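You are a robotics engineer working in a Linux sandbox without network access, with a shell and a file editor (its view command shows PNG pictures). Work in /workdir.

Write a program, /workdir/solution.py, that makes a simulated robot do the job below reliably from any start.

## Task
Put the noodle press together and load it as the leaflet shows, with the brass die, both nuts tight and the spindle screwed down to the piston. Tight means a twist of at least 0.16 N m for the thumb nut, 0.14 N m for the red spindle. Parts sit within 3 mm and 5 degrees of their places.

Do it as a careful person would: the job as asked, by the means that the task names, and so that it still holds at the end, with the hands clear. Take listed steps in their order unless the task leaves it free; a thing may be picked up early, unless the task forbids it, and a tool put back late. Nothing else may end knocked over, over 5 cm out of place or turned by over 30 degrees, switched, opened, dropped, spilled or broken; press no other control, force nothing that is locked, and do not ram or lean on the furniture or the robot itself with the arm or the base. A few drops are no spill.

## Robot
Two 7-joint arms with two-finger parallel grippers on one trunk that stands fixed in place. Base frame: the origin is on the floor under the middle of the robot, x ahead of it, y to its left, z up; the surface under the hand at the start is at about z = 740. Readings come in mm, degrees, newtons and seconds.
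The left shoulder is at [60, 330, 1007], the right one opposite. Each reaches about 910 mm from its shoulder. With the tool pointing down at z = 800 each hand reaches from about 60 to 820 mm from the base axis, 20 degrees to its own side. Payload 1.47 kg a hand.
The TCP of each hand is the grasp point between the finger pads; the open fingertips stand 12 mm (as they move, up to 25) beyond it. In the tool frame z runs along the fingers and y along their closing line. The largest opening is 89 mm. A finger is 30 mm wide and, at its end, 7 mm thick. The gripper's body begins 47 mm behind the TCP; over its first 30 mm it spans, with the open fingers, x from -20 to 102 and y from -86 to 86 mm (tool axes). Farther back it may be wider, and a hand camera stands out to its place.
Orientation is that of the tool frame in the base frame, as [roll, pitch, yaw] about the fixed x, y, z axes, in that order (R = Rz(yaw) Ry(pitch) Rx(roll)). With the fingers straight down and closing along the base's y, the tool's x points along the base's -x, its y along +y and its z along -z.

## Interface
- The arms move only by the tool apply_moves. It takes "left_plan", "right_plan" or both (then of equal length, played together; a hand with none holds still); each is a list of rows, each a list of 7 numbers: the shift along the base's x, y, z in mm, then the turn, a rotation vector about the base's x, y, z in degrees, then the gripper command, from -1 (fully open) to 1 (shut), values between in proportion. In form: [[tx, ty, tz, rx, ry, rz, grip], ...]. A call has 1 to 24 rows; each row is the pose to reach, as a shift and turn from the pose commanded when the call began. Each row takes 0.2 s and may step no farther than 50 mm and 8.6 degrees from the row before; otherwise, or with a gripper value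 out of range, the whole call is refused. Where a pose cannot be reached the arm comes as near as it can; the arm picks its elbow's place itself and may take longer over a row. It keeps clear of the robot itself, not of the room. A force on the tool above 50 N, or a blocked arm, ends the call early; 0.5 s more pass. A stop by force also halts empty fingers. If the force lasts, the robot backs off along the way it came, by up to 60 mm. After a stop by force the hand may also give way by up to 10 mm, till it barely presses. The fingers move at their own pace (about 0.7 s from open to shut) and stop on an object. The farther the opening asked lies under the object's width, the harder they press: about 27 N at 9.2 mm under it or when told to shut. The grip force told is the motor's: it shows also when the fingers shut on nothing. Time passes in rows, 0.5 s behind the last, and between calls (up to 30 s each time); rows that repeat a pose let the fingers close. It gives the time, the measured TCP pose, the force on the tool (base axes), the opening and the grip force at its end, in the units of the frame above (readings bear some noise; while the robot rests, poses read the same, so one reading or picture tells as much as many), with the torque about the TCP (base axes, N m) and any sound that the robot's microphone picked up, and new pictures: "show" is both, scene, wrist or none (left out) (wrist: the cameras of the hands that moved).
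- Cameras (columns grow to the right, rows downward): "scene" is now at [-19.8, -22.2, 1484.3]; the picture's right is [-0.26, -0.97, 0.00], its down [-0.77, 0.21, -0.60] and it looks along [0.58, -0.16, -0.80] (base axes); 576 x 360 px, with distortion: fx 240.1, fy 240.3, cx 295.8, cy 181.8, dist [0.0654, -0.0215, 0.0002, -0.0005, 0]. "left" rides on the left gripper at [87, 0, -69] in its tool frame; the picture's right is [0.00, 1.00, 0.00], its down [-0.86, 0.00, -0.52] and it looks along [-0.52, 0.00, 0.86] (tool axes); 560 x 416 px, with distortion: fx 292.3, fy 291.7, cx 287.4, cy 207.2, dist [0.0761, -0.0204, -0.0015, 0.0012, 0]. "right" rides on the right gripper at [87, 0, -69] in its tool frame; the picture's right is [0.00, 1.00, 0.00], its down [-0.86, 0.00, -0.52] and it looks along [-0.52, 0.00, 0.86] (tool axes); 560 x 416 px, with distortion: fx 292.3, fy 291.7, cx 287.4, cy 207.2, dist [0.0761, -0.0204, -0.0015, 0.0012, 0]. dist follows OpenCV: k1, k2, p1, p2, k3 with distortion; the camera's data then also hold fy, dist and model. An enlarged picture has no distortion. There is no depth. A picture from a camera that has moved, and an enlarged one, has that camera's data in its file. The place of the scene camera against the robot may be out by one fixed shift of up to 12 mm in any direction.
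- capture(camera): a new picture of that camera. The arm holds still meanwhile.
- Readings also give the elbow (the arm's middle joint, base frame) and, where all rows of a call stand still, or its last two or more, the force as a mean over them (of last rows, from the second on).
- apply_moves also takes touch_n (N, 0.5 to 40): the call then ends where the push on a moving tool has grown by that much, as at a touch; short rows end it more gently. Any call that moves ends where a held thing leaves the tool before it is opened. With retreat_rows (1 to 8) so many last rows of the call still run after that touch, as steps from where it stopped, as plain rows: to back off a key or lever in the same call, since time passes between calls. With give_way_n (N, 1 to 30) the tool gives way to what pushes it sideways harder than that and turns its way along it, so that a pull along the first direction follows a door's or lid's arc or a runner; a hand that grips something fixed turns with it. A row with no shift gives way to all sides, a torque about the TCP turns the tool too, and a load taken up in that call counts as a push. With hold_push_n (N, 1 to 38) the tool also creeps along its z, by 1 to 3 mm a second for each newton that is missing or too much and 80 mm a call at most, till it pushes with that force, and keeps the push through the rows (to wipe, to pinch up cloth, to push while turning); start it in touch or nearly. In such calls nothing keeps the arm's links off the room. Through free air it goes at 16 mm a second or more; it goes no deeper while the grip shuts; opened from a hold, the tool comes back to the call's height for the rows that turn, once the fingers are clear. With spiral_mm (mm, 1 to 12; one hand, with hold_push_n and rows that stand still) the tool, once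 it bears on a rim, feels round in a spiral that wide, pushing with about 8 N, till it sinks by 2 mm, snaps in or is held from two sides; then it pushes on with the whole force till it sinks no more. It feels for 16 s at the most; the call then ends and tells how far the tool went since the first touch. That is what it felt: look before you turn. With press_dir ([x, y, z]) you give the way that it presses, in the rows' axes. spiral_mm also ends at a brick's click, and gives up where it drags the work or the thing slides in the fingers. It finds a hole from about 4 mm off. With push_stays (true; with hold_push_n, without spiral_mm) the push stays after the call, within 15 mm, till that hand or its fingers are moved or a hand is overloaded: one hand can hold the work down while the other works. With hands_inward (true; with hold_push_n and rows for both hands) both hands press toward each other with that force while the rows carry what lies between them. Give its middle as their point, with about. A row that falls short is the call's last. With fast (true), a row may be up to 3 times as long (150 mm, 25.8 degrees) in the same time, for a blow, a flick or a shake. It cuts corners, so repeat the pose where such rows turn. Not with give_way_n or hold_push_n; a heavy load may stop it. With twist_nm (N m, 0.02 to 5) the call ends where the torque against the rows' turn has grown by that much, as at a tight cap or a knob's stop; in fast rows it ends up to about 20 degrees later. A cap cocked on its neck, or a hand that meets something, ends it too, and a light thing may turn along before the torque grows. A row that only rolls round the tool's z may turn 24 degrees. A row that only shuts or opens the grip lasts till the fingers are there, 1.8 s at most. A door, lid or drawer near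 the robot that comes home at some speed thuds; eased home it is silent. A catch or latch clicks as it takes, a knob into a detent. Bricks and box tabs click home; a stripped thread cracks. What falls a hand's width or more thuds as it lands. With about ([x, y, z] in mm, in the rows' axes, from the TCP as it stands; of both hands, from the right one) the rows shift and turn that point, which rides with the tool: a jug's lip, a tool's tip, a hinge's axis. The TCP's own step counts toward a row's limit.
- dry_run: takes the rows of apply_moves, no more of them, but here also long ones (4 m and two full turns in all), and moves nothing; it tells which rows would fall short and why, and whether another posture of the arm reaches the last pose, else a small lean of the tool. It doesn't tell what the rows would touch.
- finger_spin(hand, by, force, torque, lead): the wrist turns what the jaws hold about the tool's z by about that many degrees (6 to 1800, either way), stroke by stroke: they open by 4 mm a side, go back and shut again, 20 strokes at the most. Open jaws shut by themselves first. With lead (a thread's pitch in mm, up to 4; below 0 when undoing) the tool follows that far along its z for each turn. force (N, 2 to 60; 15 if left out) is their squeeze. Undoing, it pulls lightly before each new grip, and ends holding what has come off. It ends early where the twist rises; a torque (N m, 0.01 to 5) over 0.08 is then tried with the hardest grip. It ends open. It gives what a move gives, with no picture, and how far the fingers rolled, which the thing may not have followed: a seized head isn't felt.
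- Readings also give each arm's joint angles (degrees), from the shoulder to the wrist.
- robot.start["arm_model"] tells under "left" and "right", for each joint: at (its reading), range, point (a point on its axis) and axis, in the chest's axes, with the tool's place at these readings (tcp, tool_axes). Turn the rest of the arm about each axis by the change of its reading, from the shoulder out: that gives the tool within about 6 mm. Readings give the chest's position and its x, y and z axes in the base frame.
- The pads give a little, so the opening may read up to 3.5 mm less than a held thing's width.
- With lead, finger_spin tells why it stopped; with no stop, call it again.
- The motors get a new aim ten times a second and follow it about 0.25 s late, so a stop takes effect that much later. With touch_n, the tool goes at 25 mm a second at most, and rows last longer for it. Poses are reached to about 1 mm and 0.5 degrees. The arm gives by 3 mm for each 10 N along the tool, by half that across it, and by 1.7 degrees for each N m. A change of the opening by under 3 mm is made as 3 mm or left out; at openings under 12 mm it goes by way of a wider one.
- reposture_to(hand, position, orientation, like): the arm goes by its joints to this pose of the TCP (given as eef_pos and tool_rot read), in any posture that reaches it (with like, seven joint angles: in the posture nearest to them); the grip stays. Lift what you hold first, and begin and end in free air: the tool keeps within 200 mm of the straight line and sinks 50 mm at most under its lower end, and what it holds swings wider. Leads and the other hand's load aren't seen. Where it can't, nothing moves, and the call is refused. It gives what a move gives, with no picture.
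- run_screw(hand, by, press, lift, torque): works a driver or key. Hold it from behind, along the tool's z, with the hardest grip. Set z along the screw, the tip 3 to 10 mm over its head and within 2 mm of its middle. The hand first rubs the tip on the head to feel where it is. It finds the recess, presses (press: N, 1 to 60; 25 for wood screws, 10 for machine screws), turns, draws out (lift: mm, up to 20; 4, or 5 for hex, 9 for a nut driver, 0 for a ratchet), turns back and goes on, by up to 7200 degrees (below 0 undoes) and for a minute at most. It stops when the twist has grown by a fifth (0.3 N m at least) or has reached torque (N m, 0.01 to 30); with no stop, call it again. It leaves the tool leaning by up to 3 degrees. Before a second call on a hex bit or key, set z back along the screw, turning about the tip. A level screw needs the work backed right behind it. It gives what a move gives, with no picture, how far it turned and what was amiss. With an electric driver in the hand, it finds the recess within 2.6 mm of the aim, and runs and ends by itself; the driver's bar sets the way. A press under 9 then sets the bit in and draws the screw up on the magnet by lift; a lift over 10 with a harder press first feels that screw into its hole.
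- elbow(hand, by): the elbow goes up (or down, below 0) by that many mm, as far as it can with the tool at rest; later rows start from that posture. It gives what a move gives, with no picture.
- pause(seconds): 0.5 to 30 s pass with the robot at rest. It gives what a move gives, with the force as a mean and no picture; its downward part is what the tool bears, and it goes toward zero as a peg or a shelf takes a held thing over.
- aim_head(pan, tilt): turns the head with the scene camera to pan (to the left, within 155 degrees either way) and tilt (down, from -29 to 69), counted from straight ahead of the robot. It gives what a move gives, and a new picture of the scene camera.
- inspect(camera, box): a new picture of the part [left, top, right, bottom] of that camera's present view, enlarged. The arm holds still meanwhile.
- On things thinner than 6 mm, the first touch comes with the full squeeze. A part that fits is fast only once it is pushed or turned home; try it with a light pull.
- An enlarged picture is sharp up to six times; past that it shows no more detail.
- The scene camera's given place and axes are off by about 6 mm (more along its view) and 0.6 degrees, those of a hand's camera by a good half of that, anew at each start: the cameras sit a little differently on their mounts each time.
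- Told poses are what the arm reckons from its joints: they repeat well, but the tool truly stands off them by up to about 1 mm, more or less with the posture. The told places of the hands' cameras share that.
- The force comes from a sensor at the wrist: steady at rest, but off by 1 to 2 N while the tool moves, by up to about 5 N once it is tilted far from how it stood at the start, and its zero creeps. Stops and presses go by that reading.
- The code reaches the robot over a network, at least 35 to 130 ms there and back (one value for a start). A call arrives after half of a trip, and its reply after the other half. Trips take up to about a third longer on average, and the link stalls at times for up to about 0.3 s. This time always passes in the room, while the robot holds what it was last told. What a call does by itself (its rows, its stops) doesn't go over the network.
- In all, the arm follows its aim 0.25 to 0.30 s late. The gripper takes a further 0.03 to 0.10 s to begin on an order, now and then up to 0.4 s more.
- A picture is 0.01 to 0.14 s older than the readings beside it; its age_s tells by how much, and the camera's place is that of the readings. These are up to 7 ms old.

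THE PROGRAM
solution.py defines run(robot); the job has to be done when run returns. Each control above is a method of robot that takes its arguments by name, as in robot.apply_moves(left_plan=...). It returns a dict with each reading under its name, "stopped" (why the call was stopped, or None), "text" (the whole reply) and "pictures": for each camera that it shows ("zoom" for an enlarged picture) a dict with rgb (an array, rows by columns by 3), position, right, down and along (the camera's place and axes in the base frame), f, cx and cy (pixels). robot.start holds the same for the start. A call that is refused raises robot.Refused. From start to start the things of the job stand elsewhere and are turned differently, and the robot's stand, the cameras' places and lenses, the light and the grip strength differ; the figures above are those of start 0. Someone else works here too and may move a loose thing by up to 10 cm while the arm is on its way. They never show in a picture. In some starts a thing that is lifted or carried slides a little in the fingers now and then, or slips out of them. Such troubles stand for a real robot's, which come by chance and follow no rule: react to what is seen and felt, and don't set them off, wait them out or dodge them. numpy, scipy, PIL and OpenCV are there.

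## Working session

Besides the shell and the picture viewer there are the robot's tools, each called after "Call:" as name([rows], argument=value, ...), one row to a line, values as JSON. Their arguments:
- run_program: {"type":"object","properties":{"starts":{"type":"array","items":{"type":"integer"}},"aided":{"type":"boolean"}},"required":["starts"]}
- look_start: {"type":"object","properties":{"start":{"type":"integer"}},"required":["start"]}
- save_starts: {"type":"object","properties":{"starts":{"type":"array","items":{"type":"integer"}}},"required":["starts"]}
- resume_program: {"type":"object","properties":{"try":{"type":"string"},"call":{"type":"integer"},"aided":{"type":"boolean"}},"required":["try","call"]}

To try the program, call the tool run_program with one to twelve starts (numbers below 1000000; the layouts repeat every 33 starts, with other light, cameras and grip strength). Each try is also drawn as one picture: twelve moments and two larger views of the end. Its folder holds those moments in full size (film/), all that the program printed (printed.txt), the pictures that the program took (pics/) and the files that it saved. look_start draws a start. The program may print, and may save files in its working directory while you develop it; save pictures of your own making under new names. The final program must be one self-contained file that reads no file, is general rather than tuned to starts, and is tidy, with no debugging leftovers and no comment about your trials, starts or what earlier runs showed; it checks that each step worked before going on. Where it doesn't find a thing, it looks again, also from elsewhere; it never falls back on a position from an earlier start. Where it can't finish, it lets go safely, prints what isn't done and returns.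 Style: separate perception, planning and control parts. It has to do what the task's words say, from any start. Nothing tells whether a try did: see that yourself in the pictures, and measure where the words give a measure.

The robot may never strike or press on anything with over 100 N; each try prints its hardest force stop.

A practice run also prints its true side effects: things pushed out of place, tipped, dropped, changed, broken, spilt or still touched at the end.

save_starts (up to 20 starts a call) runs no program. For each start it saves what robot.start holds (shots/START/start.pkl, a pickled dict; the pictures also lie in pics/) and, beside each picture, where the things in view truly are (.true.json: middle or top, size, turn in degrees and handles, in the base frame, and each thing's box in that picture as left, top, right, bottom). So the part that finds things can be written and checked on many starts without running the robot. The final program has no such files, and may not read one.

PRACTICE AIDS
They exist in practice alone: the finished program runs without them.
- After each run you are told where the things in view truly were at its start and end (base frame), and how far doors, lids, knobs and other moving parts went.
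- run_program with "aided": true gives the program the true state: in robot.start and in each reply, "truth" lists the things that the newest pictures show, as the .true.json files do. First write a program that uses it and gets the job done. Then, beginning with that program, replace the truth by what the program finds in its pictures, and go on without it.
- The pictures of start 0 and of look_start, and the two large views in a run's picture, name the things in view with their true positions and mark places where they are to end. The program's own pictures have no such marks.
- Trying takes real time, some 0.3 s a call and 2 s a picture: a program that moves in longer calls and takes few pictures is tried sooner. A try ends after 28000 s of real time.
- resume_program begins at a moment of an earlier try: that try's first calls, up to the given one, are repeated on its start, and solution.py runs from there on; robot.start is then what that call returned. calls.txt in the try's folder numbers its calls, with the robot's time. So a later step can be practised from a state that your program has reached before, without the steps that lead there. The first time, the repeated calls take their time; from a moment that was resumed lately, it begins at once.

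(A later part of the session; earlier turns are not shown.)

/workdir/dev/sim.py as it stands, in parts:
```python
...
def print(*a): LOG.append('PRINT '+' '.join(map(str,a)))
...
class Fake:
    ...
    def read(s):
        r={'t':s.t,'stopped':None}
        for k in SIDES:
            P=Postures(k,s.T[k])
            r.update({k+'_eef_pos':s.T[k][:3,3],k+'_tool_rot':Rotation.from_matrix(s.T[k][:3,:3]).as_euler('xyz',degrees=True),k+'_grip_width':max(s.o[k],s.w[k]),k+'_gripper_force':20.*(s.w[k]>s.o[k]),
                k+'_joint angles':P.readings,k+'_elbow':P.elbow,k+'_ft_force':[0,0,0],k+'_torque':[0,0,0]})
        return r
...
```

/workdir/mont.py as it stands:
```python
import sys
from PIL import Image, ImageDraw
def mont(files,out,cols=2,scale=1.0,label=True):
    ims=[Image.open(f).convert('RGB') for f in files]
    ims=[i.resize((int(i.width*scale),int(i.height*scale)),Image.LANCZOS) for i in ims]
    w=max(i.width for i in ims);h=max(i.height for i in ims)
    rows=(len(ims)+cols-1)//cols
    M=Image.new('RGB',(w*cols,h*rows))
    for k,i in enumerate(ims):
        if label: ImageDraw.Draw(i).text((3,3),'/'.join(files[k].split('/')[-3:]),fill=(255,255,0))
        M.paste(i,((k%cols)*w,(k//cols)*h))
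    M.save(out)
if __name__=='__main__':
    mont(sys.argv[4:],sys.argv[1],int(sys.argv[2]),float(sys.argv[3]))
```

```bash
cd /workdir && P=runs/039_start30/pics; python3 mont.py /tmp/a.png 4 0.8 $(for n in 675 684 688 689 701 705 714 723 737 753 757 764 771 782 792 800; do echo $P/${n}_zoom.png; done); sed -n 308,352p runs/040_start30/log.txt | cut -c1-200
```

```text
[567 1044s]       err [-0.1  -0.19  0.88]
[567 1044s] == step 9
[567 1044s] plans spindle [('Carry', (13.8), 'left', (0, -60, 180))]
[570 1055s] look spindle (([-2.32,  0.99,  1.79]), 0.5, 1.51, 0.51, 70.8)
[570 1055s]       err [-0.42  0.36  0.77]
[572 1055s]    suspect [704.35 -83.65 757.37] 0.42 1.25 (71, 0.48, 1.58, 0.52)
[573 1055s]    suspect [731.37 -67.28 755.85] 0.23 0.83 (71, 0.49, 1.26, 0.52)
[578 1068s] closed spindle 45.60 19.9 push [-0.1 -0.1  0. ]
[580 1070s]       err [ 0.43 -0.07  1.21]
[580 1070s] load [ 0.6   0.13 -0.7 ] [-26.23  -4.48 -15.82] 0.46 depth 15.00
[580 1070s] lookout spindle [-30.   0.   0.] [0.91 1.  ]
[584 1083s]       err [ 1.29 -0.83  0.98]
[584 1083s] load [-1.91  1.5   1.45] [-24.3   -0.72 -16.14] 0.43 depth 15.00
[585 1083s] press [ 0.71 -0.26  0.04] 0.22 0.60
[589 1092s] lower left 1.94
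[590 1093s]    ease 1.80 [-0.1  0.3  4. ] [-0.02 -0.01 -0.03]
[591 1094s]    ease 1.80 [-0.1   0.3   5.49] [-0.07  0.04 -0.09]
[592 1096s]    ease 1.00 [-1.    2.71  5.8 ] [-0.01  0.14 -0.18]
[593 1097s]    ease 0.90 [-0.6   1.43  7.  ] [ 0.05  0.15 -0.11]
[594 1098s]    ease 0.90 [1.5  0.65 6.49] [ 0.07  0.15 -0.05]
[595 1099s]    ease 0.90 [-1.4   1.55  8.29] [ 0.03  0.2  -0.09]
[597 1100s]       err [-0.37 -4.49  2.04]
[597 1100s] load [-2.45 -0.08  3.43] [-38.61   1.67 -25.31] 0.50 depth 12.00
[597 1100s] inserted 1.18
[599 1105s]    first turn 30 1007.50 [-2.34  3.85  6.61] -0.12
[601 1107s]    pull 1007.40 [-2.52  0.58  0.21]
[602 1108s]    pull 1007.40 [-2.02  0.58 -3.49]
[605 1112s] strokes left (0, -10, 180) 180 4.90 travel 17.79
[607 1115s] press [-0.76  0.38 -1.33] -0.21 0.51
[608 1115s] on thread [-0.52 -0.46 -1.22] 0.70
[608 1115s]       err [-1.41 -0.98 -0.88]
[613 1126s] closed spindle 46.80 20.1 push [-0.1 -0.2  0.1]
[616 1133s]    stroke 180 z 1008.60 [ 5.3   1.21 -1.2 ] twist 0.07
[624 1151s]    stroke 180 z 1006.80 [ 5.1  1.4 -0.1] twist 0.06
[632 1170s]    stroke 180 z 1004.40 [3.3  2.29 0.4 ] twist 0.08
[640 1188s]    stroke 180 z 1002.40 [1.1 1.7 2.2] twist 0.05
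[648 1206s]    stroke 180 z 1000.50 [0.4  1.7  2.79] twist 0.08
[656 1224s]    stroke 180 z 998.70 [ 1.4   1.99 -0.01] twist 0.08
[664 1242s]    stroke 180 z 996.10 [0.3  1.59 1.9 ] twist 0.07
[672 1260s]    stroke 144 z 995.00 [ 2.13  0.41 -0.49] twist -0.21
[673 1261s]    creep 146 z 995.00 [ 2.35 -0.03 -0.8 ] twist 0.31
[676 1265s] PRINT the spindle is tight at 0.31 N m
[677 1265s] press [-0.03  0.44  1.15] -0.18 0.45
[678 1265s] placed spindle [ 0.69  1.74 -0.14] 0.07 0.70
[678 1265s]       err [-0.41  1.73 -0.44]
```

View /tmp/a.png

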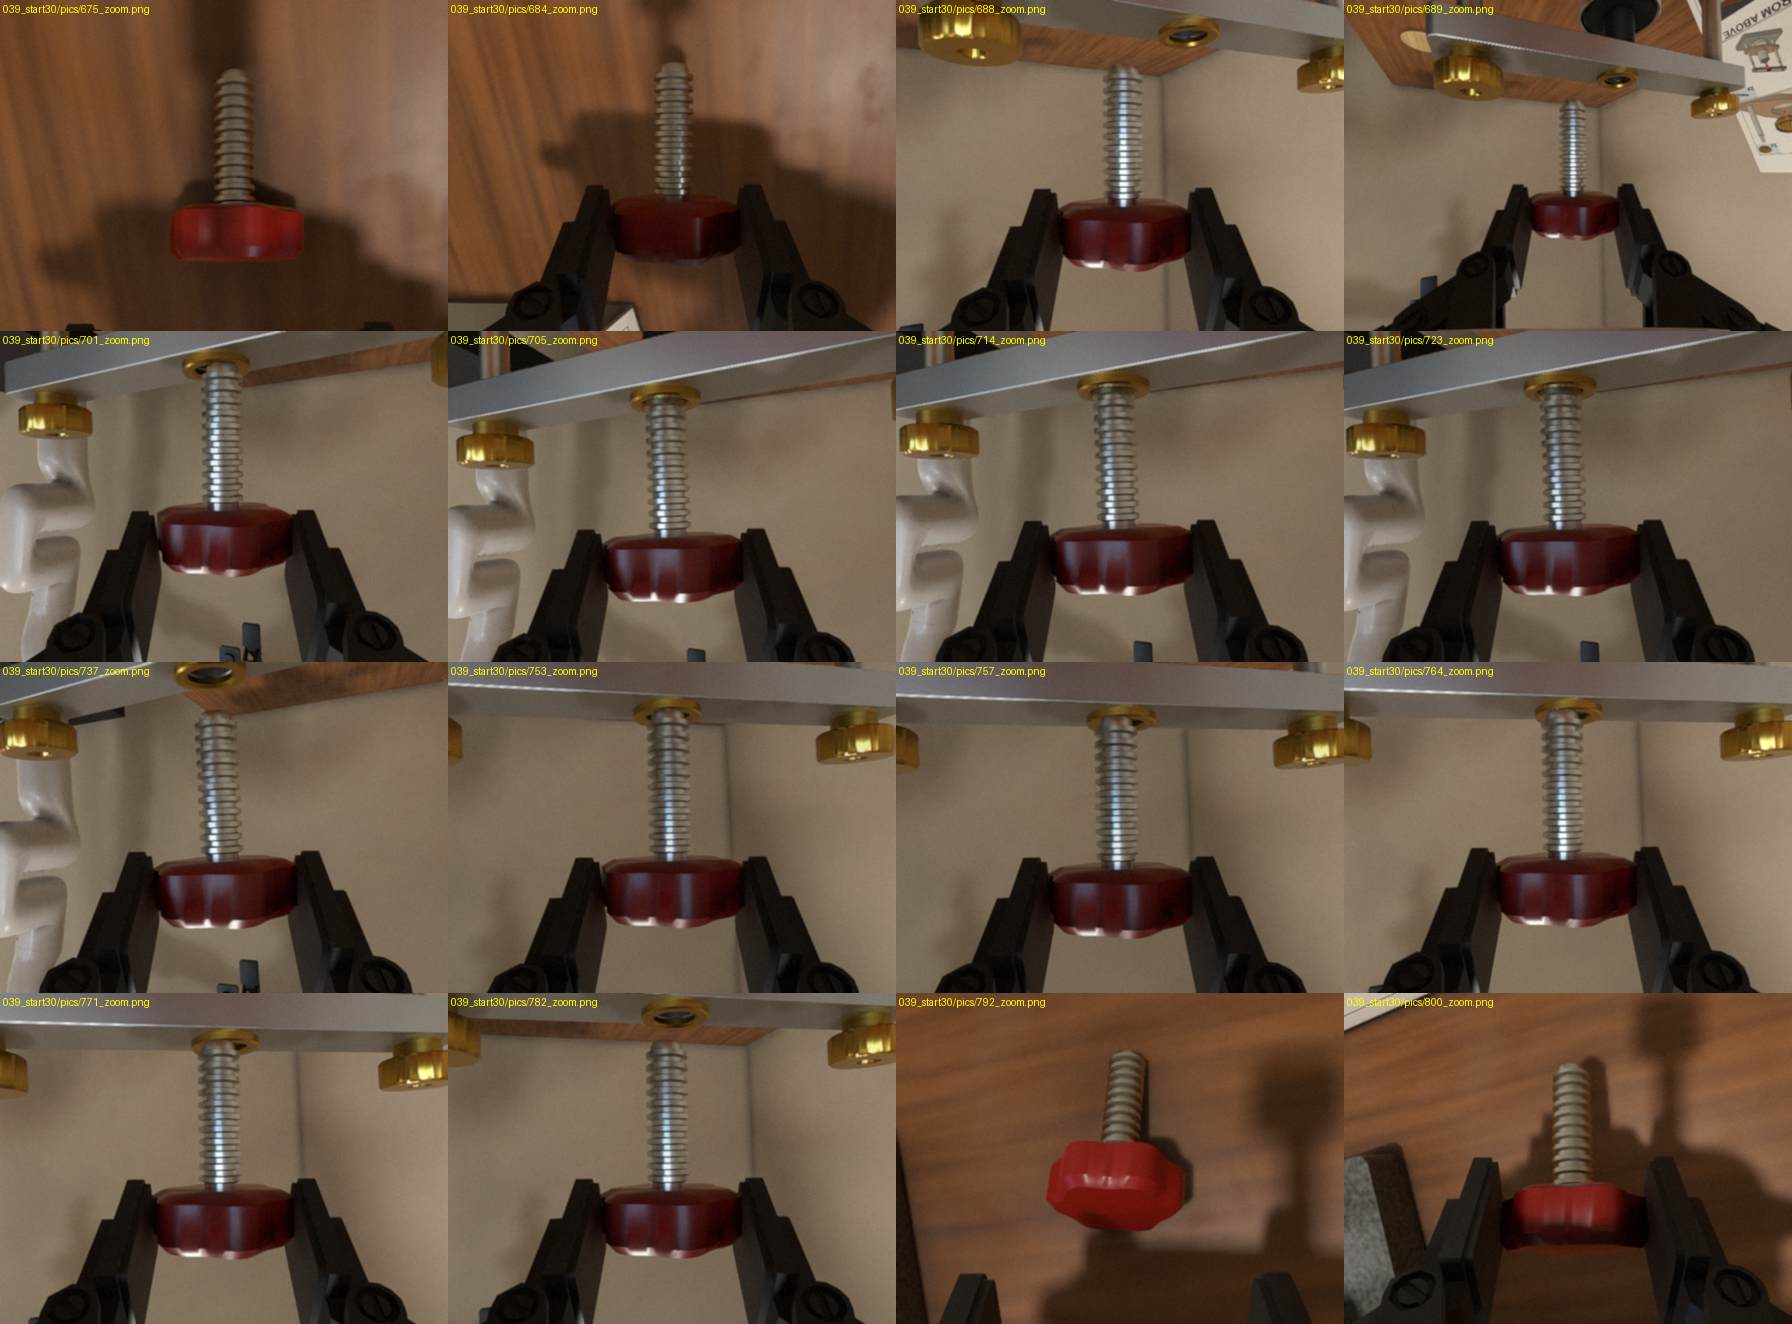

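```bash
cd /workdir && cat > dev/sp.py <<'E'
import pickle,glob,sys,re,numpy as np
np.set_printoptions(precision=1,suppress=True)
for run in sorted(sum((glob.glob('runs/%s_start*'%r) for r in sys.argv[1:]),[])):
    try: log=open(run+'/log.txt').read().split('\n')
    except: continue
    idx=[i for i,l in enumerate(log) if 'plans spindle' in l]
    if not idx: continue
    L=log[idx[0]:]
    c0=int(re.match(r'\[(\d+)',L[0]).group(1))
    pl=[l.split('plans spindle')[1][:110] for l in L if 'plans spindle' in l]
    ins=[(int(re.match(r'\[(\d+)',l).group(1)),l.split()[-1]) for l in L if 'inserted' in l]
    out=[]
    for f in sorted(glob.glob(run+'/v*load.pkl')):
        d=pickle.load(open(f,'rb'))
        if d['calls'] in [c for c,_ in ins] and d['shown'][0][0]=='spindle':
            F=d['shown'][0][1]; eye=d['cam'][0][:3,3]; c=F[:3,3]+F[:3,2]*32; v=(eye-c)/np.linalg.norm(eye-c)
            t=[x for x in d.get('truth') or [] if x['name']=='red spindle']
            out.append('elev %.0f err %s'%(np.degrees(np.arcsin(v@F[:3,2])),t and c-t[0]['centre']))
    print(run[5:],re.sub(r"[()' ]",'',pl[-1]),'HO' if any('handover' in l for l in L) else '',[i for _,i in ins],out, sum('spiral from' in l for l in L))
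E
python3 dev/sp.py 03[4-8] 040
```

```text
034_start14 [Carry,9.4,right,0,30,180]  ['1.27'] ['elev 77 err [-0.2 -0.6 -0. ]'] 0
034_start34 [Carry,12.0,right,0,37,180]  ['0.76'] ['elev 84 err [-0.3 -0.4  0.3]'] 0
034_start38 [Carry,8.4,right,0,-37,0]  ['0.89'] ['elev 82 err [0.8 0.8 0.4]'] 0
034_start43 [Carry,8.8,right,0,-30,0]  ['0.45'] ['elev 79 err [-0.   0.1  0.1]'] 0
034_start45 [Carry,13.2,left,0,45,0]  ['4.92', '4.60', '0.65'] ['elev 13 err [ 2.6 -3.7  0.9]', 'elev 2 err [ 0.3  0.2 -0.8]', 'elev -1 err [ 2.4 -3.4  0.8]'] 0
034_start5 [Carry,7.7,left,0,30,180]  ['1.98', '-0.27'] ['elev 76 err [ 0.6 -0.7  0.3]', 'elev 75 err [-0.  -0.   0.3]'] 0
034_start51 [Carry,9.6,right,0,-30,0]  ['0.67'] ['elev 79 err [ 0.7 -0.9  0.4]'] 0
034_start52 [Carry,7.6,right,0,-30,0]  ['0.15'] ['elev 77 err [-0.8  2.1 -0.3]'] 0
037_start13 [Carry,10.4,right,0,45,180]  ['0.35'] ['elev 88 err [1.3 0.8 0.3]'] 0
037_start16 [Carry,7.1,right,0,-30,0]  ['0.53'] ['elev 77 err [-0.3  0.3  0.1]'] 0
037_start18 [Carry,9.5,right,0,-30,0]  ['0.76'] ['elev 78 err [-0.3 -0.8  0.2]'] 0
037_start33 [Carry,7.6,right,0,-30,0]  ['0.77'] ['elev 78 err [0.2 0.4 0.8]'] 0
037_start35 [Carry,12.2,right,0,45,180]  ['0.63'] ['elev 88 err [ 0.3 -0.3 -0.2]'] 0
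037_start44 [Carry,15.2,right,0,60,180]  ['-0.34'] ['elev 78 err [ 0.1 -0.  -0.4]'] 0
037_start45 [Carry,13.9,right,0,-45,0]  ['4.24', '0.35'] ['elev 87 err [-1.2  1.4 -0.2]', 'elev 87 err [-0.   1.  -0.1]'] 0
037_start46 [Carry,10.2,right,0,45,180]  ['-0.11'] ['elev 90 err [ 1.3 -0.2 -0.1]'] 0
037_start48 [Carry,9.4,right,0,30,180]  ['0.72'] ['elev 79 err [ 0.4 -0.8 -0.1]'] 0
037_start7 [Carry,12.1,right,0,45,180]  ['-0.39'] ['elev 88 err [-0.1 -0.7 -0.3]'] 0
037_start9 [Carry,9.6,right,0,37,180]  ['0.75'] ['elev 84 err [ 1.9 -1.7 -0.8]'] 0
038_start37 [Carry,7.9,right,0,-30,0]  ['3.84', '0.72'] ['elev 79 err [ 1.8  0.6 -0.4]', 'elev 78 err [0.9 0.3 0.5]'] 1
038_start47 [Carry,9.4,right,0,-30,0]  ['-0.07'] ['elev 80 err [-0.7  0.   0. ]'] 0
038_start49 [Carry,7.8,right,0,30,180]  ['1.55'] ['elev 74 err [-1.1  0.3 -0.8]'] 0
038_start50 [Carry,8.5,right,0,-37,0]  ['-0.06'] ['elev 86 err [-0.5 -0.2 -0.1]'] 0
038_start66 [Carry,7.6,right,0,-30,0]  ['0.68'] ['elev 78 err [1.1 0.6 0.8]'] 0
038_start67 [Carry,11.9,right,0,37,180]  ['0.80'] ['elev 86 err [-0.8 -0.1  0.3]'] 0
038_start69 [Carry,8.0,right,0,-30,0]  ['0.08'] ['elev 77 err [-0.2 -1.  -0.2]'] 0
038_start71 [Carry,17.2,right,0,60,180]  ['0.28'] ['elev 73 err [ 0.3 -0.8  0.4]'] 0
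038_start72 [Carry,8.5,right,0,37,180]  ['0.52'] ['elev 86 err [0.  0.1 0.4]'] 0
038_start74 [Carry,10.3,left,0,30,180]  ['0.56'] ['elev 78 err [0.3 0.8 0.3]'] 0
038_start76 [Carry,8.3,right,0,-30,0]  ['0.37'] ['elev 79 err [-0.6  2.7  0.4]'] 0
038_start9 [Carry,9.5,right,0,37,180]  ['3.35', '0.01'] ['elev 85 err [ 2.3 -2.6 -1.3]', 'elev 86 err [ 0.2 -1.9 -0.6]'] 1
040_start23 [Carry,9.7,right,0,30,180]  ['3.44', '0.59'] ['elev 75 err [ 3.3  0.5 -0.9]', 'elev 76 err [0.9 0.3 0.3]'] 1
040_start30 [Carry,13.8,left,0,-60,180]  ['1.18'] ['elev 0 err [-0.4 -4.5  1.5]'] 0
```

```bash
cd /workdir && sed -n 215,600p src/3_planning.py
```

```text
def rolled_like(frame, like):
    """A frame turned about its own z so that it differs least from another."""
    across = frame[:3, :3].T @ like[:3, :3]
    return frame @ turn(Z * math.degrees(math.atan2(across[1, 0] - across[0, 1], across[0, 0] + across[1, 1])))


def nearest_twin(shape, frame, like):
    """Of the frames in which a shape looks the same, the one that is turned least against another."""
    if not shape.period:
        return rolled_like(frame, like)
    yaw = bearing(frame[:3, :3].T @ rolled_like(frame, like)[:3, 0])
    return frame @ turn(Z * shape.period * round(yaw / shape.period))


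class Holds:
    """The ways for each hand to hold a shape at a frame, coming along the tool's axis and leaving with it by a shift.

    The same holds serve to take a thing and, the other way round, to put it. upright weighs the tool's tilt;
    a threaded thing is best held so that the hand can go on to turn it clockwise; slack (0 to 1) gives up margins;
    spacing is the angle between the holds around a round thing.
    """

    def __init__(self, scene, shape, frame, shift, skip=(), grips=None, upright=1.0, threaded=False, slack=0.0,
                 spacing=15):
        self.scene, self.shape, self.shift, self.skip, self.grips = scene, shape, shift, skip, grips or grips_of(shape)
        self.threaded, self.slack = threaded, slack
        self.frames = frame @ symmetries(shape, spacing)
        self.tools = tools = self.frames[None] @ np.array([grip.frame for grip in self.grips])[:, None]
        tips = np.array([gripper_balls(round(grip.width))[0][:10] for grip in self.grips])
        tilts = np.degrees(np.arccos(np.clip(-tools[..., 2, 2], -1, 1)))
        live = tilts < 80
        self.floor = np.full(live.shape, np.inf)
        self.floor[live] = self._crowding(carry(tools[live], tips[np.nonzero(live)[0]])[:, None], 3.2)
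        live = np.isfinite(self.floor)
        self.costs, self._exact = {}, {}
        for side in SIDES:
            there = Postures(side, tools[live])
            strain = np.max([there.strain(slack), Postures(side, shifted(tools[live], shift)).strain(slack),
                             Postures(side, backed(tools[live], HOVER)).strain(min(0.5 + slack, 1.0))], axis=0)
            self.costs[side] = np.full(live.shape, np.inf)
            self.costs[side][live] = (strain + upright * (tilts[live] / 25) ** 2 + (there.reach / 900) ** 2
                                      + ((there.joints[:, 6] + 90 * threaded) / 200) ** 2)

    def _crowding(self, centres, radii, share=1.0):
        """The cost of the narrowest gaps on ways of sets of balls."""
        return crowding(self.scene.gaps(centres, radii, self.skip).min(1) * share + 3.0 * self.slack)

    def shun(self, tries):
        """Makes holds dearer by how often they have been tried, counted by hand and family."""
        for side in SIDES:
            self.costs[side] += np.array([[0.7 * tries[side, grip.family] ** 2] for grip in self.grips])
        return self

    def bounds(self, side):
        """For each grip and frame, a cost that the hold can't go under."""
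        return self.costs[side] + self.floor

    def exact(self, side, number):
        """The costs of the holds with one grip, for each of the frames in which the shape looks the same."""
        if (side, number) not in self._exact:
            costs = self._exact[side, number] = self.costs[side][number].copy()
            live = np.isfinite(costs)
            if live.any():
                tools, width = self.tools[number, live], self.grips[number].width
                coming = np.stack([backed(tools, way) for way in np.linspace(0, HOVER, 5)], 1)
                leaving = np.stack([shifted(tools, shift)
                                    for shift in np.linspace(0, self.shift, 2 + int(length(self.shift) / 20))], 1)
                arm = Postures(side, np.concatenate([coming[:, ::4], leaving[:, -1:]], 1))
                costs[live] += self._crowding(*arm.balls(), 0.5)
                costs[live] += np.maximum(self._crowding(*gripper_at(coming, roomy_opening(width))),
                                          self._crowding(*gripper_at(leaving, width)))
        return self._exact[side, number]

    def best(self, side, number):
        costs = self.exact(side, number)
        if self.threaded:
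            costs = costs + np.mean([np.minimum(np.roll(costs, 1 + count), 20) for count in range(len(costs) // 6)],
                                    axis=0) / 2
        return costs.min(), self.frames[costs.argmin()]


CARE = [{}, {"spacing": 5}, {"spacing": 5, "slack": 0.7}]  # how holds are sought, from the usual way to the last resort
Carry = collections.namedtuple("Carry", "cost side grip frames")


def best_carries(ends, sides=SIDES, count=1):
    """The cheapest ways to hold a shape with one grip at each of the given Holds, at most one per hand and family."""
    grips, queue = ends[0].grips, []
    for side in sides:
        bounds = sum(holds.bounds(side).min(1) for holds in ends) + [grip.cost for grip in grips]
        queue += [(bounds[number], side, number) for number in np.flatnonzero(np.isfinite(bounds))]
    found, tries = {}, collections.Counter()
    for bound, side, number in sorted(queue):
        if sum(way.cost <= bound for way in found.values()) >= count:
            break
        key = side, grips[number].family
        tries[key] += 1
        if tries[key] <= 6:
            costs, frames = zip(*[holds.best(side, number) for holds in ends])
            cost = grips[number].cost + sum(costs)
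            if cost < (found[key].cost if key in found else np.inf):
                found[key] = Carry(cost, side, grips[number], frames)
    return sorted(found.values(), key=lambda way: way.cost)[:count]


def free_spots(scene, shape, tilt, skip, count, near=None):
    """Frames in which a shape can lie on the table with room around it, near a point or within both hands' reach."""
    places = np.array(list(itertools.product(range(320, 800, 30), range(-520, 600, 30))), float)
    yaws = shape.yaws(tilt, 45 if tilt % 180 else 30)
    frames = np.array([shape.resting(tilt, yaw, place) for place in places for yaw in yaws])
    skin = carry(frames, shape.skin[::3])
    room = scene.gaps(skin, 35.0, skip)[:, 1:].min(1) + 35.0
    room[carry(inverse(scene.table.frame), skin)[..., 0].min(1) < 35 - TABLE_DEPTH / 2] = 0
    reach = np.max([np.linalg.norm(skin.mean(1) - point, axis=1)
                    for point in (SHOULDERS.values() if near is None else [near])], axis=0)
    merits, spots = np.where(room > 14, room - reach / 4, -np.inf), []
    while len(spots) < count and np.isfinite(merits.max()):
        best = merits.argmax()
        spots.append(frames[best])
        apart = np.linalg.norm(skin - skin[best], axis=-1).max(1)
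        merits[apart < 110] = -np.inf
    return spots


def as_it_hangs(side, load, opening, spot):
    """The frame in which a load comes to the table over a spot when the tool points straight down."""
    tool = tool_of(side, (*carry(spot, load.shape.middle)[:2],
                          TABLE_Z + max(load.skin[:, 2].max(), fingertip(opening) + 4), 0, 0, 0))
    return tool @ load.frame


Relay = collections.namedtuple("Relay", "cost take")


def plan_relay(scene, picks, puts):
    """How a thing is first taken to a spot on the table, from where a hand can put it, or at least take it better."""
    shape, relays, no_way_on = picks.shape, [], 60.0
    for tilt in {shape.tilts[0], min(shape.tilts, key=lambda tilt: abs(tilt - lean(picks.frames[0])))}:
        for count, spot in enumerate(free_spots(scene, shape, tilt, picks.skip, 14)):
            if count >= 5 and any(relay.cost < no_way_on for relay in relays):
                break
            there = Holds(puts.scene, shape, spot, Z * LIFT, picks.skip, slack=picks.slack)
            for take in best_carries([picks, there]):
                onward = min((way.cost for way in best_carries([there, puts])), default=no_way_on)
                relays.append(Relay(take.cost + onward, take))
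    return min(relays, key=lambda relay: relay.cost, default=None)


Strokes = collections.namedtuple("Strokes", "cost side grip frame angle")


def plan_strokes(holds):
    """The hand, grip, first frame and angle of the strokes that turn a thing clockwise on its thread."""
    angles = np.arange(0, 181, 360 // len(holds.frames))

    def stroke_costs(costs):
        worst = np.maximum.accumulate(np.stack([np.roll(costs, count, -1) for count in range(len(angles))], -1), -1)
        return worst[..., 1:] + 400 / angles[1:]
    queue = [(bound + grip.cost, side, number) for side in SIDES
             for number, (grip, bound) in enumerate(zip(holds.grips, stroke_costs(holds.bounds(side)).min((1, 2))))
             if grip.family[0] == 0]
    best = Strokes(np.inf, *[None] * 4)
    for bound, side, number in sorted(queue)[:80]:
        if bound < best.cost:
            costs = stroke_costs(holds.exact(side, number)) + holds.grips[number].cost
            first, count = np.unravel_index(costs.argmin(), costs.shape)
            if costs.min() < best.cost:
                best = Strokes(costs.min(), side, holds.grips[number], holds.frames[first], angles[count + 1])
    if best.side is None:
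        raise Trouble(f"no hand can turn the {holds.shape.name}")
    return best


def free_turn(scene, side, tool, centre, opening):
    """How far a hand can turn clockwise about an upright axis, and still draw back from there."""
    tools = np.array([turned_about(tool, centre, Z * -angle) for angle in range(10, 181, 10)])
    strain = Postures(side, tools).strain() + Postures(side, backed(tools, HOVER / 2)).strain(0.5)
    return 10.0 * np.cumprod(np.isfinite(strain) & (scene.hand_gap(side, tools, opening) > 2.0)).sum()


def plan_retreat(side, tool):
    """The pose to which a hand draws back along its axis; it stays short of where the arm would be stretched out."""
    tools = np.array([backed(tool, way) for way in np.linspace(HOVER, HOVER / 2, 9)])
    reach = Postures(side, tools).reach
    return tools[np.maximum(reach, FARTHEST + 3.0).argmin()]


Handover = collections.namedtuple("Handover", "cost take put second meeting")


def plan_handover(scene, picks, puts):
    """How one hand takes a thing and passes it to the other, which can put it; second is that one's pose on it."""
    pairs = [(take, put) for side in SIDES for take in best_carries([picks], [side], 14)
             for put in best_carries([puts], [other_side(side)], 6)]
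    best = None
    for take, put in sorted(pairs, key=lambda pair: pair[0].cost + pair[1].cost):
        if best and take.cost + put.cost + 1.0 > best.cost:
            break
        first, seconds = take.grip.frame, symmetries(picks.shape) @ put.grip.frame
        leaving = gripper_at(np.array([backed(first, way) for way in (0, 15, 35)]), roomy_opening(take.grip.width))
        coming = gripper_at(np.stack([backed(seconds, way) for way in (0, 15, 35, HOVER)], 1),
                            roomy_opening(put.grip.width))
        gaps = np.minimum(gap_between(coming, gripper_at(first, take.grip.width)).min(1),
                          gap_between(gripper_at(seconds, put.grip.width), leaving))
        for number in np.argsort(-gaps)[:4]:
            if gaps[number] > 2.5:
                cost, meeting = plan_meeting(scene, picks.skip, take.side, first, seconds[number])
                cost += take.cost + put.cost + 2 * crowding(gaps[number:number + 1])
                if cost < (best.cost if best else np.inf):
                    best = Handover(cost, take, put, seconds[number], meeting)
    return best


@functools.lru_cache(None)
def meeting_poses(side):
    """Poses in front of the robot in which a hand may take something from the other."""
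    inward = -1 if side == "left" else 1
    return tool_of(side, list(itertools.product((360, 440, 520), range(-210, 211, 70), (900, 980, 1060),
                                                inward * np.arange(0, 76, 25), (-25, 0, 25), range(-120, 121, 30))))


def plan_meeting(scene, skip, giver, first, second):
    """The cost and the thing's frame where two hands with these poses on it can meet."""
    frames = meeting_poses(other_side(giver)) @ inverse(second)
    holders = ((giver, first), (other_side(giver), second))
    costs = (frames[:, 2, 3] - 900) / 100
    for side, grip in holders:
        live = np.isfinite(costs)
        costs[live] += np.maximum(*[Postures(side, backed(frames[live] @ grip, way)).strain() for way in (0, HOVER)])
    for number in np.argsort(costs)[:min(150, np.isfinite(costs).sum())]:
        tools = [np.array([backed(frames[number] @ grip, way) for way in (0, HOVER)]) for _, grip in holders]
        arms = [arm_balls(side, each, 60) for (side, _), each in zip(holders, tools)]
        if (min(scene.gaps(*arm, skip).min() for arm in arms) >= scene.ROOMY
                and gap_between(*[Postures(side, each).balls() for (side, _), each in zip(holders, tools)]).min() > 40):
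            return costs[number], frames[number]
    return np.inf, None


def plan_fetch(scene, picks, puts):
    """The best way to get a thing into a hand that can put it: a Carry, a Relay, a Handover, or None."""
    if not best_carries([picks]):
        return None
    plans = [(way.cost, way) for way in best_carries([picks, puts])]
    for planner, good_enough, extra in ((plan_relay, 18, 2), (plan_handover, 32, 10)):
        if all(cost > good_enough for cost, _ in plans):
            plans += [(plan.cost + extra, plan) for plan in [planner(scene, picks, puts)] if plan]
    trace("plans", picks.shape.name, [(type(p).__name__, round(c, 1), getattr(p, "take", p).side, getattr(p, "take", p).grip.family) for c, p in plans])
    return min(plans, key=lambda pair: pair[0], default=(None, None))[1]


Drag = collections.namedtuple("Drag", "cost take shift")


def cost_to_take(scene, thing, **care):
    """The cost of the best hold on a loose thing, infinite if there is none."""
    holds = Holds(scene, thing.shape, thing.frame, Z * LIFT, [thing], **care)
    return min((way.cost for way in best_carries([holds])), default=np.inf)


def plan_drag(scene, thing, shift):
    """The best way to draw a flat thing, or the stand by its recess, over the table with the shut fingertips."""
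    room = scene.gaps(thing.skin + np.linspace(0, shift, 12)[:, None], 0.0, [thing])[:, 1:].min(1)
    if room.min() < min(room[0] - 1, 10) or not scene.on_table(thing.skin + shift, 20):
        return Drag(np.inf, None, shift)
    if thing.shape is STAND:
        point = carry(thing.frame, Z * RECESS) + 14 * unit(shift)
    else:
        points = [np.append((thing.centre + way * unit(shift))[:2], thing.skin[:, 2].max()) for way in (0, 30)]
        point = points[int(thing.distance(points[0]) > 9)]
    attitudes = [rotation(Z * azimuth) @ rotation(Y * (180 + pitch))
                 for azimuth in range(0, 360, 10) for pitch in (-55, -45, -35, -25, 25, 35, 45, 55)]
    tools = np.array([pose(point, axes) @ pose((15 * np.sign(axes[2, 0]), 0, -fingertip(0))) for axes in attitudes])
    coming = np.stack([backed(tools, HOVER), shifted(tools, Z * 12), shifted(tools, Z * LIFT)], 1)
    ways = np.concatenate([np.stack([shifted(tools, part) for part in np.linspace(0, shift, 6)], 1), coming,
                           shifted(coming[:, 2:], shift)], 1)
    drags = []
    for side in SIDES:
        gaps = [scene.gaps(*arm_balls(side, poses, roomy_opening(0)), skip).min(1)
                for poses, skip in ((coming, ()), (ways, [thing]))]
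        costs = Postures(side, ways).strain(0.5).max(1) + np.maximum(*[crowding(each - 3) for each in gaps])
        grip = Grip(inverse(thing.frame) @ tools[costs.argmin()], 0.0, 0.0, None)
        drags.append(Drag(costs.min() + length(shift) / 100, Carry(0.0, side, grip, [thing.frame]), shift))
    return min(drags, key=lambda drag: drag.cost)


def best_drag(scene, thing, shifts, cost_after):
    """Of the drags by some shifts, the one that is cheapest together with a cost of the moved thing, or None."""
    drags = [drag for drag in (plan_drag(scene, thing, shift) for shift in shifts) if np.isfinite(drag.cost)]
    costs = [drag.cost + cost_after(Thing(thing.shape, shifted(thing.frame, drag.shift))) for drag in drags]
    trace("drags", [(d.take.side, np.round(d.shift), round(d.cost, 1), round(c, 1)) for c, d in sorted(zip(costs, drags), key=lambda pair: pair[0])[:4]])
    return drags[np.argmin(costs)] if np.isfinite(costs).any() else None


def plan_drag_nearer(scene, thing):
    """How a flat thing that no hand can take is drawn nearer, best of all to where a hand can."""
    shifts = [way * rotation(Z * heading) @ unit((SHOULDERS[side] - thing.centre) * (1, 1, 0))
              for side in SIDES for heading in (0, -25, 25, -50, 50) for way in (40, 80, 120, 160, 200)]

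    def cost_after(moved):
        return min(cost_to_take(scene.without(thing), moved),
                   *[length(moved.centre - each) / 10 for each in SHOULDERS.values()])
    return best_drag(scene, thing, shifts, cost_after) if thing.skin[:, 2].max() < TABLE_Z + 32 else None


def plan_drag_aside(scene, stand, thing):
    """How the bare stand is drawn aside, so that a hand can take a thing behind its posts."""
    def cost_after(moved):
        costs = [cost_to_take(scene.without(stand).adding(moved), thing, **care) for care in CARE[1:]]
        return min(costs[0], costs[1] + 10)
    return best_drag(scene, stand, np.vstack([patch(circle(way, count=12), 0) for way in (40, 55, 80)]), cost_after)


def plan_lookout(scene, side, tool, opening, load, marks):
    """A pose near a tool pose from which the hand's camera sees most of some points past the fingers and the load."""
    shifts = np.array(list(itertools.product(*[(0, -30, 30, -55, 55, -80, 80)] * 2, (0, 25, 50))), float)
    ways = np.array([[shifted(tool, part) for part in np.linspace(0, shift, 7)] for shift in shifts])
    local, fingers = carry(inverse(tool), (marks - shifts[:, None]).reshape(-1, 3)), fingers_at(np.eye(4), opening)
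    seen = carry(inverse(CAMERA_AT), local)
    visible = ((np.abs(seen[:, :2]) < seen[:, 2:] * (0.9, 0.67)).all(1)
               & in_sight(local, CAMERA_AT[:3, 3], lambda points: np.minimum(load.distance(points), fingers(points))
                          - 3))
    gaps = scene.hand_gap(side, ways, opening, load)
    costs = (Postures(side, ways).strain(1.0).max(1) / 2 + np.linalg.norm(shifts, axis=1) / 50
             - 12 * visible.reshape(len(shifts), -1).mean(1))
    best = np.where(gaps.min(1) > min(gaps[0, 0] - 1, 8), costs, np.inf).argmin()
    trace("lookout", load.shape.name, shifts[best], visible.reshape(len(shifts), -1).mean(1)[[0, best]])
    return ways[best, -1]


def viewpoints(scene, side, target, distances):
    """Free tool poses from which a hand's camera looks at a point, and their costs."""
    tools, costs, turns = [], [], range(0, 360, 30)
    for distance, slant, azimuth, roll in itertools.product(distances, (15, 32, 50), turns, turns):
        axes = rotation(Z * azimuth) @ rotation(Y * (180 - slant)) @ rotation(Z * roll)
        tools.append(pose(target - distance * axes[:, 2], axes) @ inverse(CAMERA_AT))
        costs.append(2 * math.log(distance / distances[0]) + (angle_between(tools[-1][:3, 2], -Z) / 35) ** 2)
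    tools = np.array(tools)
    costs = costs + Postures(side, tools).strain()
    live = np.flatnonzero(costs < 6)
    live = live[(scene.hand_gap(side, shifted(tools[live], Z * -25), FULL_OPENING) >= scene.ROOMY)
                & (tools[live, 2, 3] > TABLE_Z + 130)]
    return tools[live], costs[live]


def varied(tools, costs, count):
    """Some cheap poses that are turned far against each other."""
    if not len(tools):
        raise Trouble("there is no free place to look from")
    chosen = [costs.argmin()]
    while len(chosen) < count:
        apart = 3 - np.einsum("aij,bij->ab", tools[:, :3, :3], tools[chosen, :3, :3])
        chosen.append((4 * np.sqrt(np.maximum(apart.min(1), 0)) - costs).argmax())
    return tools[chosen]


# --- routes ----------------------------------------------------------------------------------

def stance_of(side, tool):
    """A tool pose as place, tilt against the arm's direction, and wrist roll; a mix of stances never overwinds."""
    axis = rotation(Z * -bearing(tool[:3, 3] - SHOULDERS[side])) @ tool[:3, 2]
    return np.concatenate([tool[:3, 3], swing(-Z, axis)[:2], Postures(side, tool).joints[6:]])


def tool_of(side, stance):
    """The tool pose of a stance, or of each in an array."""
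    stance = np.asarray(stance, float)
    outward = stance[..., :3] - SHOULDERS[side]
    tool = np.tile(np.eye(4), stance.shape[:-1] + (1, 1))
    tool[..., :3, 3] = stance[..., :3]
    tool[..., :3,
         :3] = (Rotation.from_rotvec(Z * np.arctan2(outward[..., 1:2], outward[..., :1]))
                * Rotation.from_rotvec(stance[..., 3:] * (1, 1, 0), degrees=True)).as_matrix() @ rotation(X * 180)
    roll = stance[..., 5:] - Postures(side, tool).joints[..., 6:]
    tool[..., :3, :3] = tool[..., :3, :3] @ Rotation.from_rotvec(Z * roll, degrees=True).as_matrix()
    return tool


def poses_along(side, route, step, turn_step, eased=False):
    """Tool poses along a route of stances, without its start; eased ones lie closer together at each corner."""
    stances = []
    for start, end in zip(route, route[1:]):
        shares = np.linspace(0, 1, 40)
        axes = tool_of(side, start + np.outer(shares, end - start))[:, :3, :3]
        turns = np.linalg.norm(rotation_vector(axes[1:] @ np.swapaxes(axes[:-1], 1, 2)), axis=1)
        run = np.append(0, np.maximum(turns / turn_step, length(end[:3] - start[:3]) * shares[1] / step).cumsum())
        if run[-1] > 0.01:
```

```bash
cd /workdir && sed -n 150,214p src/3_planning.py; grep -n "def fit_held" -A32 src/2_perception.py; grep -n "SPINDLE" src/1_geometry.py; grep -n "def model_spindle" -A22 src/1_geometry.py
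```

```text
        local = carry(inverse(self.table.frame), points)
        return bool((local[..., 0] > border - TABLE_DEPTH / 2).all() and (self.table.distance(points) > border).all())


def crowding(gaps):
    """A cost for narrow gaps, summed over the last axis."""
    return np.where(gaps < 1.0, np.inf, 2.0 * np.exp(-np.maximum(gaps, 0) / 4.0)).sum(-1)


# --- grips -----------------------------------------------------------------------------------

# Where the pads can bear on a shape: a frame whose y is the closing line, the stretch of its z that they can
# touch, the width there, and a cost.
Pinch = collections.namedtuple("Pinch", "frame low high width cost")
PINCHES = {DISH: [Pinch(pose((0, 42.2, 32), rotation(X * -8)), -7, 6, 6.5, 0), Pinch(pose(), 0, 6, 54, 2)],
           CRADLE: [Pinch(pose((0, 28.8, 0)), 1, 15, 18.5, 0.3), Pinch(pose(), 1, 15, 76, 0)],
           DIE: [Pinch(pose(), 8, 19, 57, 0)],
           BARREL: [Pinch(pose(), 1, 69, 48, 0), Pinch(pose((22.5, 0, 35), rotation(X * 90)), -7, 7, 70, 3)],
           DOUGH: [Pinch(pose(), 41, 51, 39.4, 0), Pinch(pose(), 2, 14, 39.4, 3)],
           PISTON: [Pinch(pose(), 18, 33, 18, 0), Pinch(pose(), 2, 15, 41.6, 1),
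                    Pinch(pose((0, 0, 17), rotation(X * 90)), -8, 8, 34, 3)],
           BAR: [Pinch(pose((x, 0, 0)), 0, 14, 28, abs(x) / 20) for x in (0, -32, 32)]
           + [Pinch(pose((32, 0, 7), rotation(X * 90)), -14, 14, 14, 3)],
           NUT: [Pinch(pose(), 7.5, 16, 29.6, 0), Pinch(pose(), 0, 6.5, 18, 2),
                 Pinch(pose((0, 0, 8.5), rotation(X * 90)), -9, 9, 17, 3)],
           SPINDLE: [Pinch(pose(), 49, 62, 42, 0), Pinch(pose(), 4, 42, 14, 0)], }
PITCHES = sorted({*range(-180, 180, 15), -37, -22, -10, -5, 5, 10, 22, 37})
Grip = collections.namedtuple("Grip", "frame width cost family")


def roomy_opening(width):
    return min(width + 14.0, FULL_OPENING)


@functools.lru_cache(None)
def grips_of(shape):
    """All ways to hold a shape, as tool poses in its frame; the members of a family differ only by a small shift."""
    grips = []
    for number, pinch in enumerate(PINCHES[shape]):
        heights = np.arange(pinch.low + 0.25, pinch.high, 0.5)
        line = carry(pinch.frame, heights[:, None] * Z)
        for pitch, flip in itertools.product(PITCHES, (0, 180)):
            attitude = pinch.frame @ pose(Z * heights.mean(),
                                          rotation(Y * pitch) @ rotation(X * 180) @ rotation(Z * flip))
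            for aside, depth in itertools.product((0, -8, 8), np.arange(-18, 22.1, 2.0)):
                tool = attitude @ pose((aside, 0, depth - fingertip(pinch.width)))
                on_pad = carry(inverse(tool), line) - Z * fingertip(pinch.width)
                borne = 0.5 * ((np.abs(on_pad[:, 0]) < 13) & (on_pad[:, 2] < -1) & (on_pad[:, 2] > -34)).sum()
                if borne >= 4 and (aside == 0 or abs(wrap(2 * pitch)) > 20):
                    cost = pinch.cost + 16 / min(borne, 22) + 0.03 * abs(aside) + 0.01 * abs(depth - 8)
                    grips.append(Grip(tool, pinch.width, cost, (number, pitch, flip)))
    free = []
    for grip in grips:
        centres, radii = gripper_at(np.array([grip.frame, backed(grip.frame, 15), backed(grip.frame, 35)]),
                                    roomy_opening(grip.width))
        closed, _ = gripper_at(grip.frame, grip.width)
        free.append((shape.distance(centres) - radii).min() > 1.0 and (shape.distance(closed) - radii).min() > -1.5)
    return [grip for grip, ok in zip(grips, free) if ok]


def symmetries(shape, spacing=15):
    """Turns that leave a shape the same to the fingers."""
    return np.array([turn(Z * yaw) for yaw in range(0, 360, 180 if shape.period == 180 else spacing)])


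266:def fit_held(view, held, tool, opening, hidden_by):
267-    """Refines the pose of a thing between the pads; it stays near the one known unless another fits clearly better."""
268-    spread = (2.5, 1.5, 3, 4, 5, 4) if held.shape in (DISH, SPINDLE) else (2.5, 0.8, 3, 1.2, 4, 1.2)
269-    near, far = (best_fit([view], held.shape, frames, spread, hidden_by, tool[:3, :3], reach=9.0)
270-                 for frames in ([held.frame], slid_guesses(view, held, tool, opening, 2)))
271-    return far if far.score > near.score + 0.1 else near
272-
273-
274-def calibrate(views, guesses, stand_spread, error_spread, hiders=None):
275-    """The error of a camera's told pose, and the stand's pose, from views of the stand and guesses of its frame."""
276-    def error_of(numbers):
277-        return pose(numbers[3:6], rotation(numbers[6:]))
278-
279-    def from_guess(guess):
280-        def frame_of(numbers):
281-            return shifted(guess @ turn(Z * numbers[2]), (numbers[0], numbers[1], 0))
282-        numbers, support = fit_edges([(view, STAND, hidden_by)
283-                                      for view, hidden_by in zip(views, hiders or [None] * len(views))],
284-                                     lambda n: [inverse(view.camera @ error_of(n)) @ frame_of(n) for view in views],
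285-                                     (*stand_spread, *error_spread), 16.0, 0.25, 120)
286-        return error_of(numbers), Thing(STAND, frame_of(numbers), support)
287-    return max(map(from_guess, guesses), key=lambda result: result[1].score)
288-
289-
290-def hider(things, fingers=None):
291-    """For any thing, the distance function of all else that may stand before it."""
292-    def before(target):
293-        solids = [thing.distance for thing in things if thing is not target
294-                  and length((thing.centre - target.centre)[:2]) < thing.shape.radius + target.shape.radius + 90]
295-        solids += [fingers] if fingers else []
296-        return (lambda points: np.min([solid(points) for solid in solids], axis=0)) if solids else None
297-    return before
298-
438:PISTON, BAR, NUT, SPINDLE = model_piston(), model_bar(), model_nut(), model_spindle()
383:def model_spindle():
384-    lobes = 1 + 0.065 * np.cos(6 * np.linspace(0, 2 * np.pi, 144, endpoint=False))
385-    knob, top = circle(22.1 * lobes, count=144), circle(19.7 * lobes, count=144)
386-    edges = [loop(knob, KNOB_TOP - 3, 0.5), loop(knob, SHAFT + 0.5), loop(top, KNOB_TOP, 0.8), ring(4.5, 0.3, 3.0)]
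387-    solids = [slab(knob, SHAFT, KNOB_TOP - 3), slab(top, SHAFT, KNOB_TOP),
388-              lathed([(0, 0), (4.5, 0), (6.9, 3), (6.9, 50), (0, 50)])]
389-    spots = [patch(circle(14, count=6), z) for z in (SHAFT, KNOB_TOP)] + [patch(knob[::12], 55)]
390-    return Shape("spindle", solids, edges, [(0, 6.9, 3, SHAFT, 1.0)], spots, "red", 60, (71, 180))
391-
392-
393-def model_rest():
394-    outline = rounded_box(28, 28, 3)
395-    return Shape("spindle rest", [slab(outline, 0, 30)], [loop(outline, 30), loop(outline, 0, 0.5), ring(8, 30)], (),
396-                 [patch(circle(18, count=8), 30)], "pine", 90)
397-
398-
399-def model_board():
400-    return Shape("dough board", [lathed([(0, 0), (38, 0), (38, 5), (0, 5)])], [ring(38, 5)], (),
401-                 [patch(circle(r, count=8), 5) for r in (14, 29)], "pine")
402-
403-
404-def model_leaflet():
405-    """The leaflet on its easel; it faces -x and its lower edge runs along y."""
```

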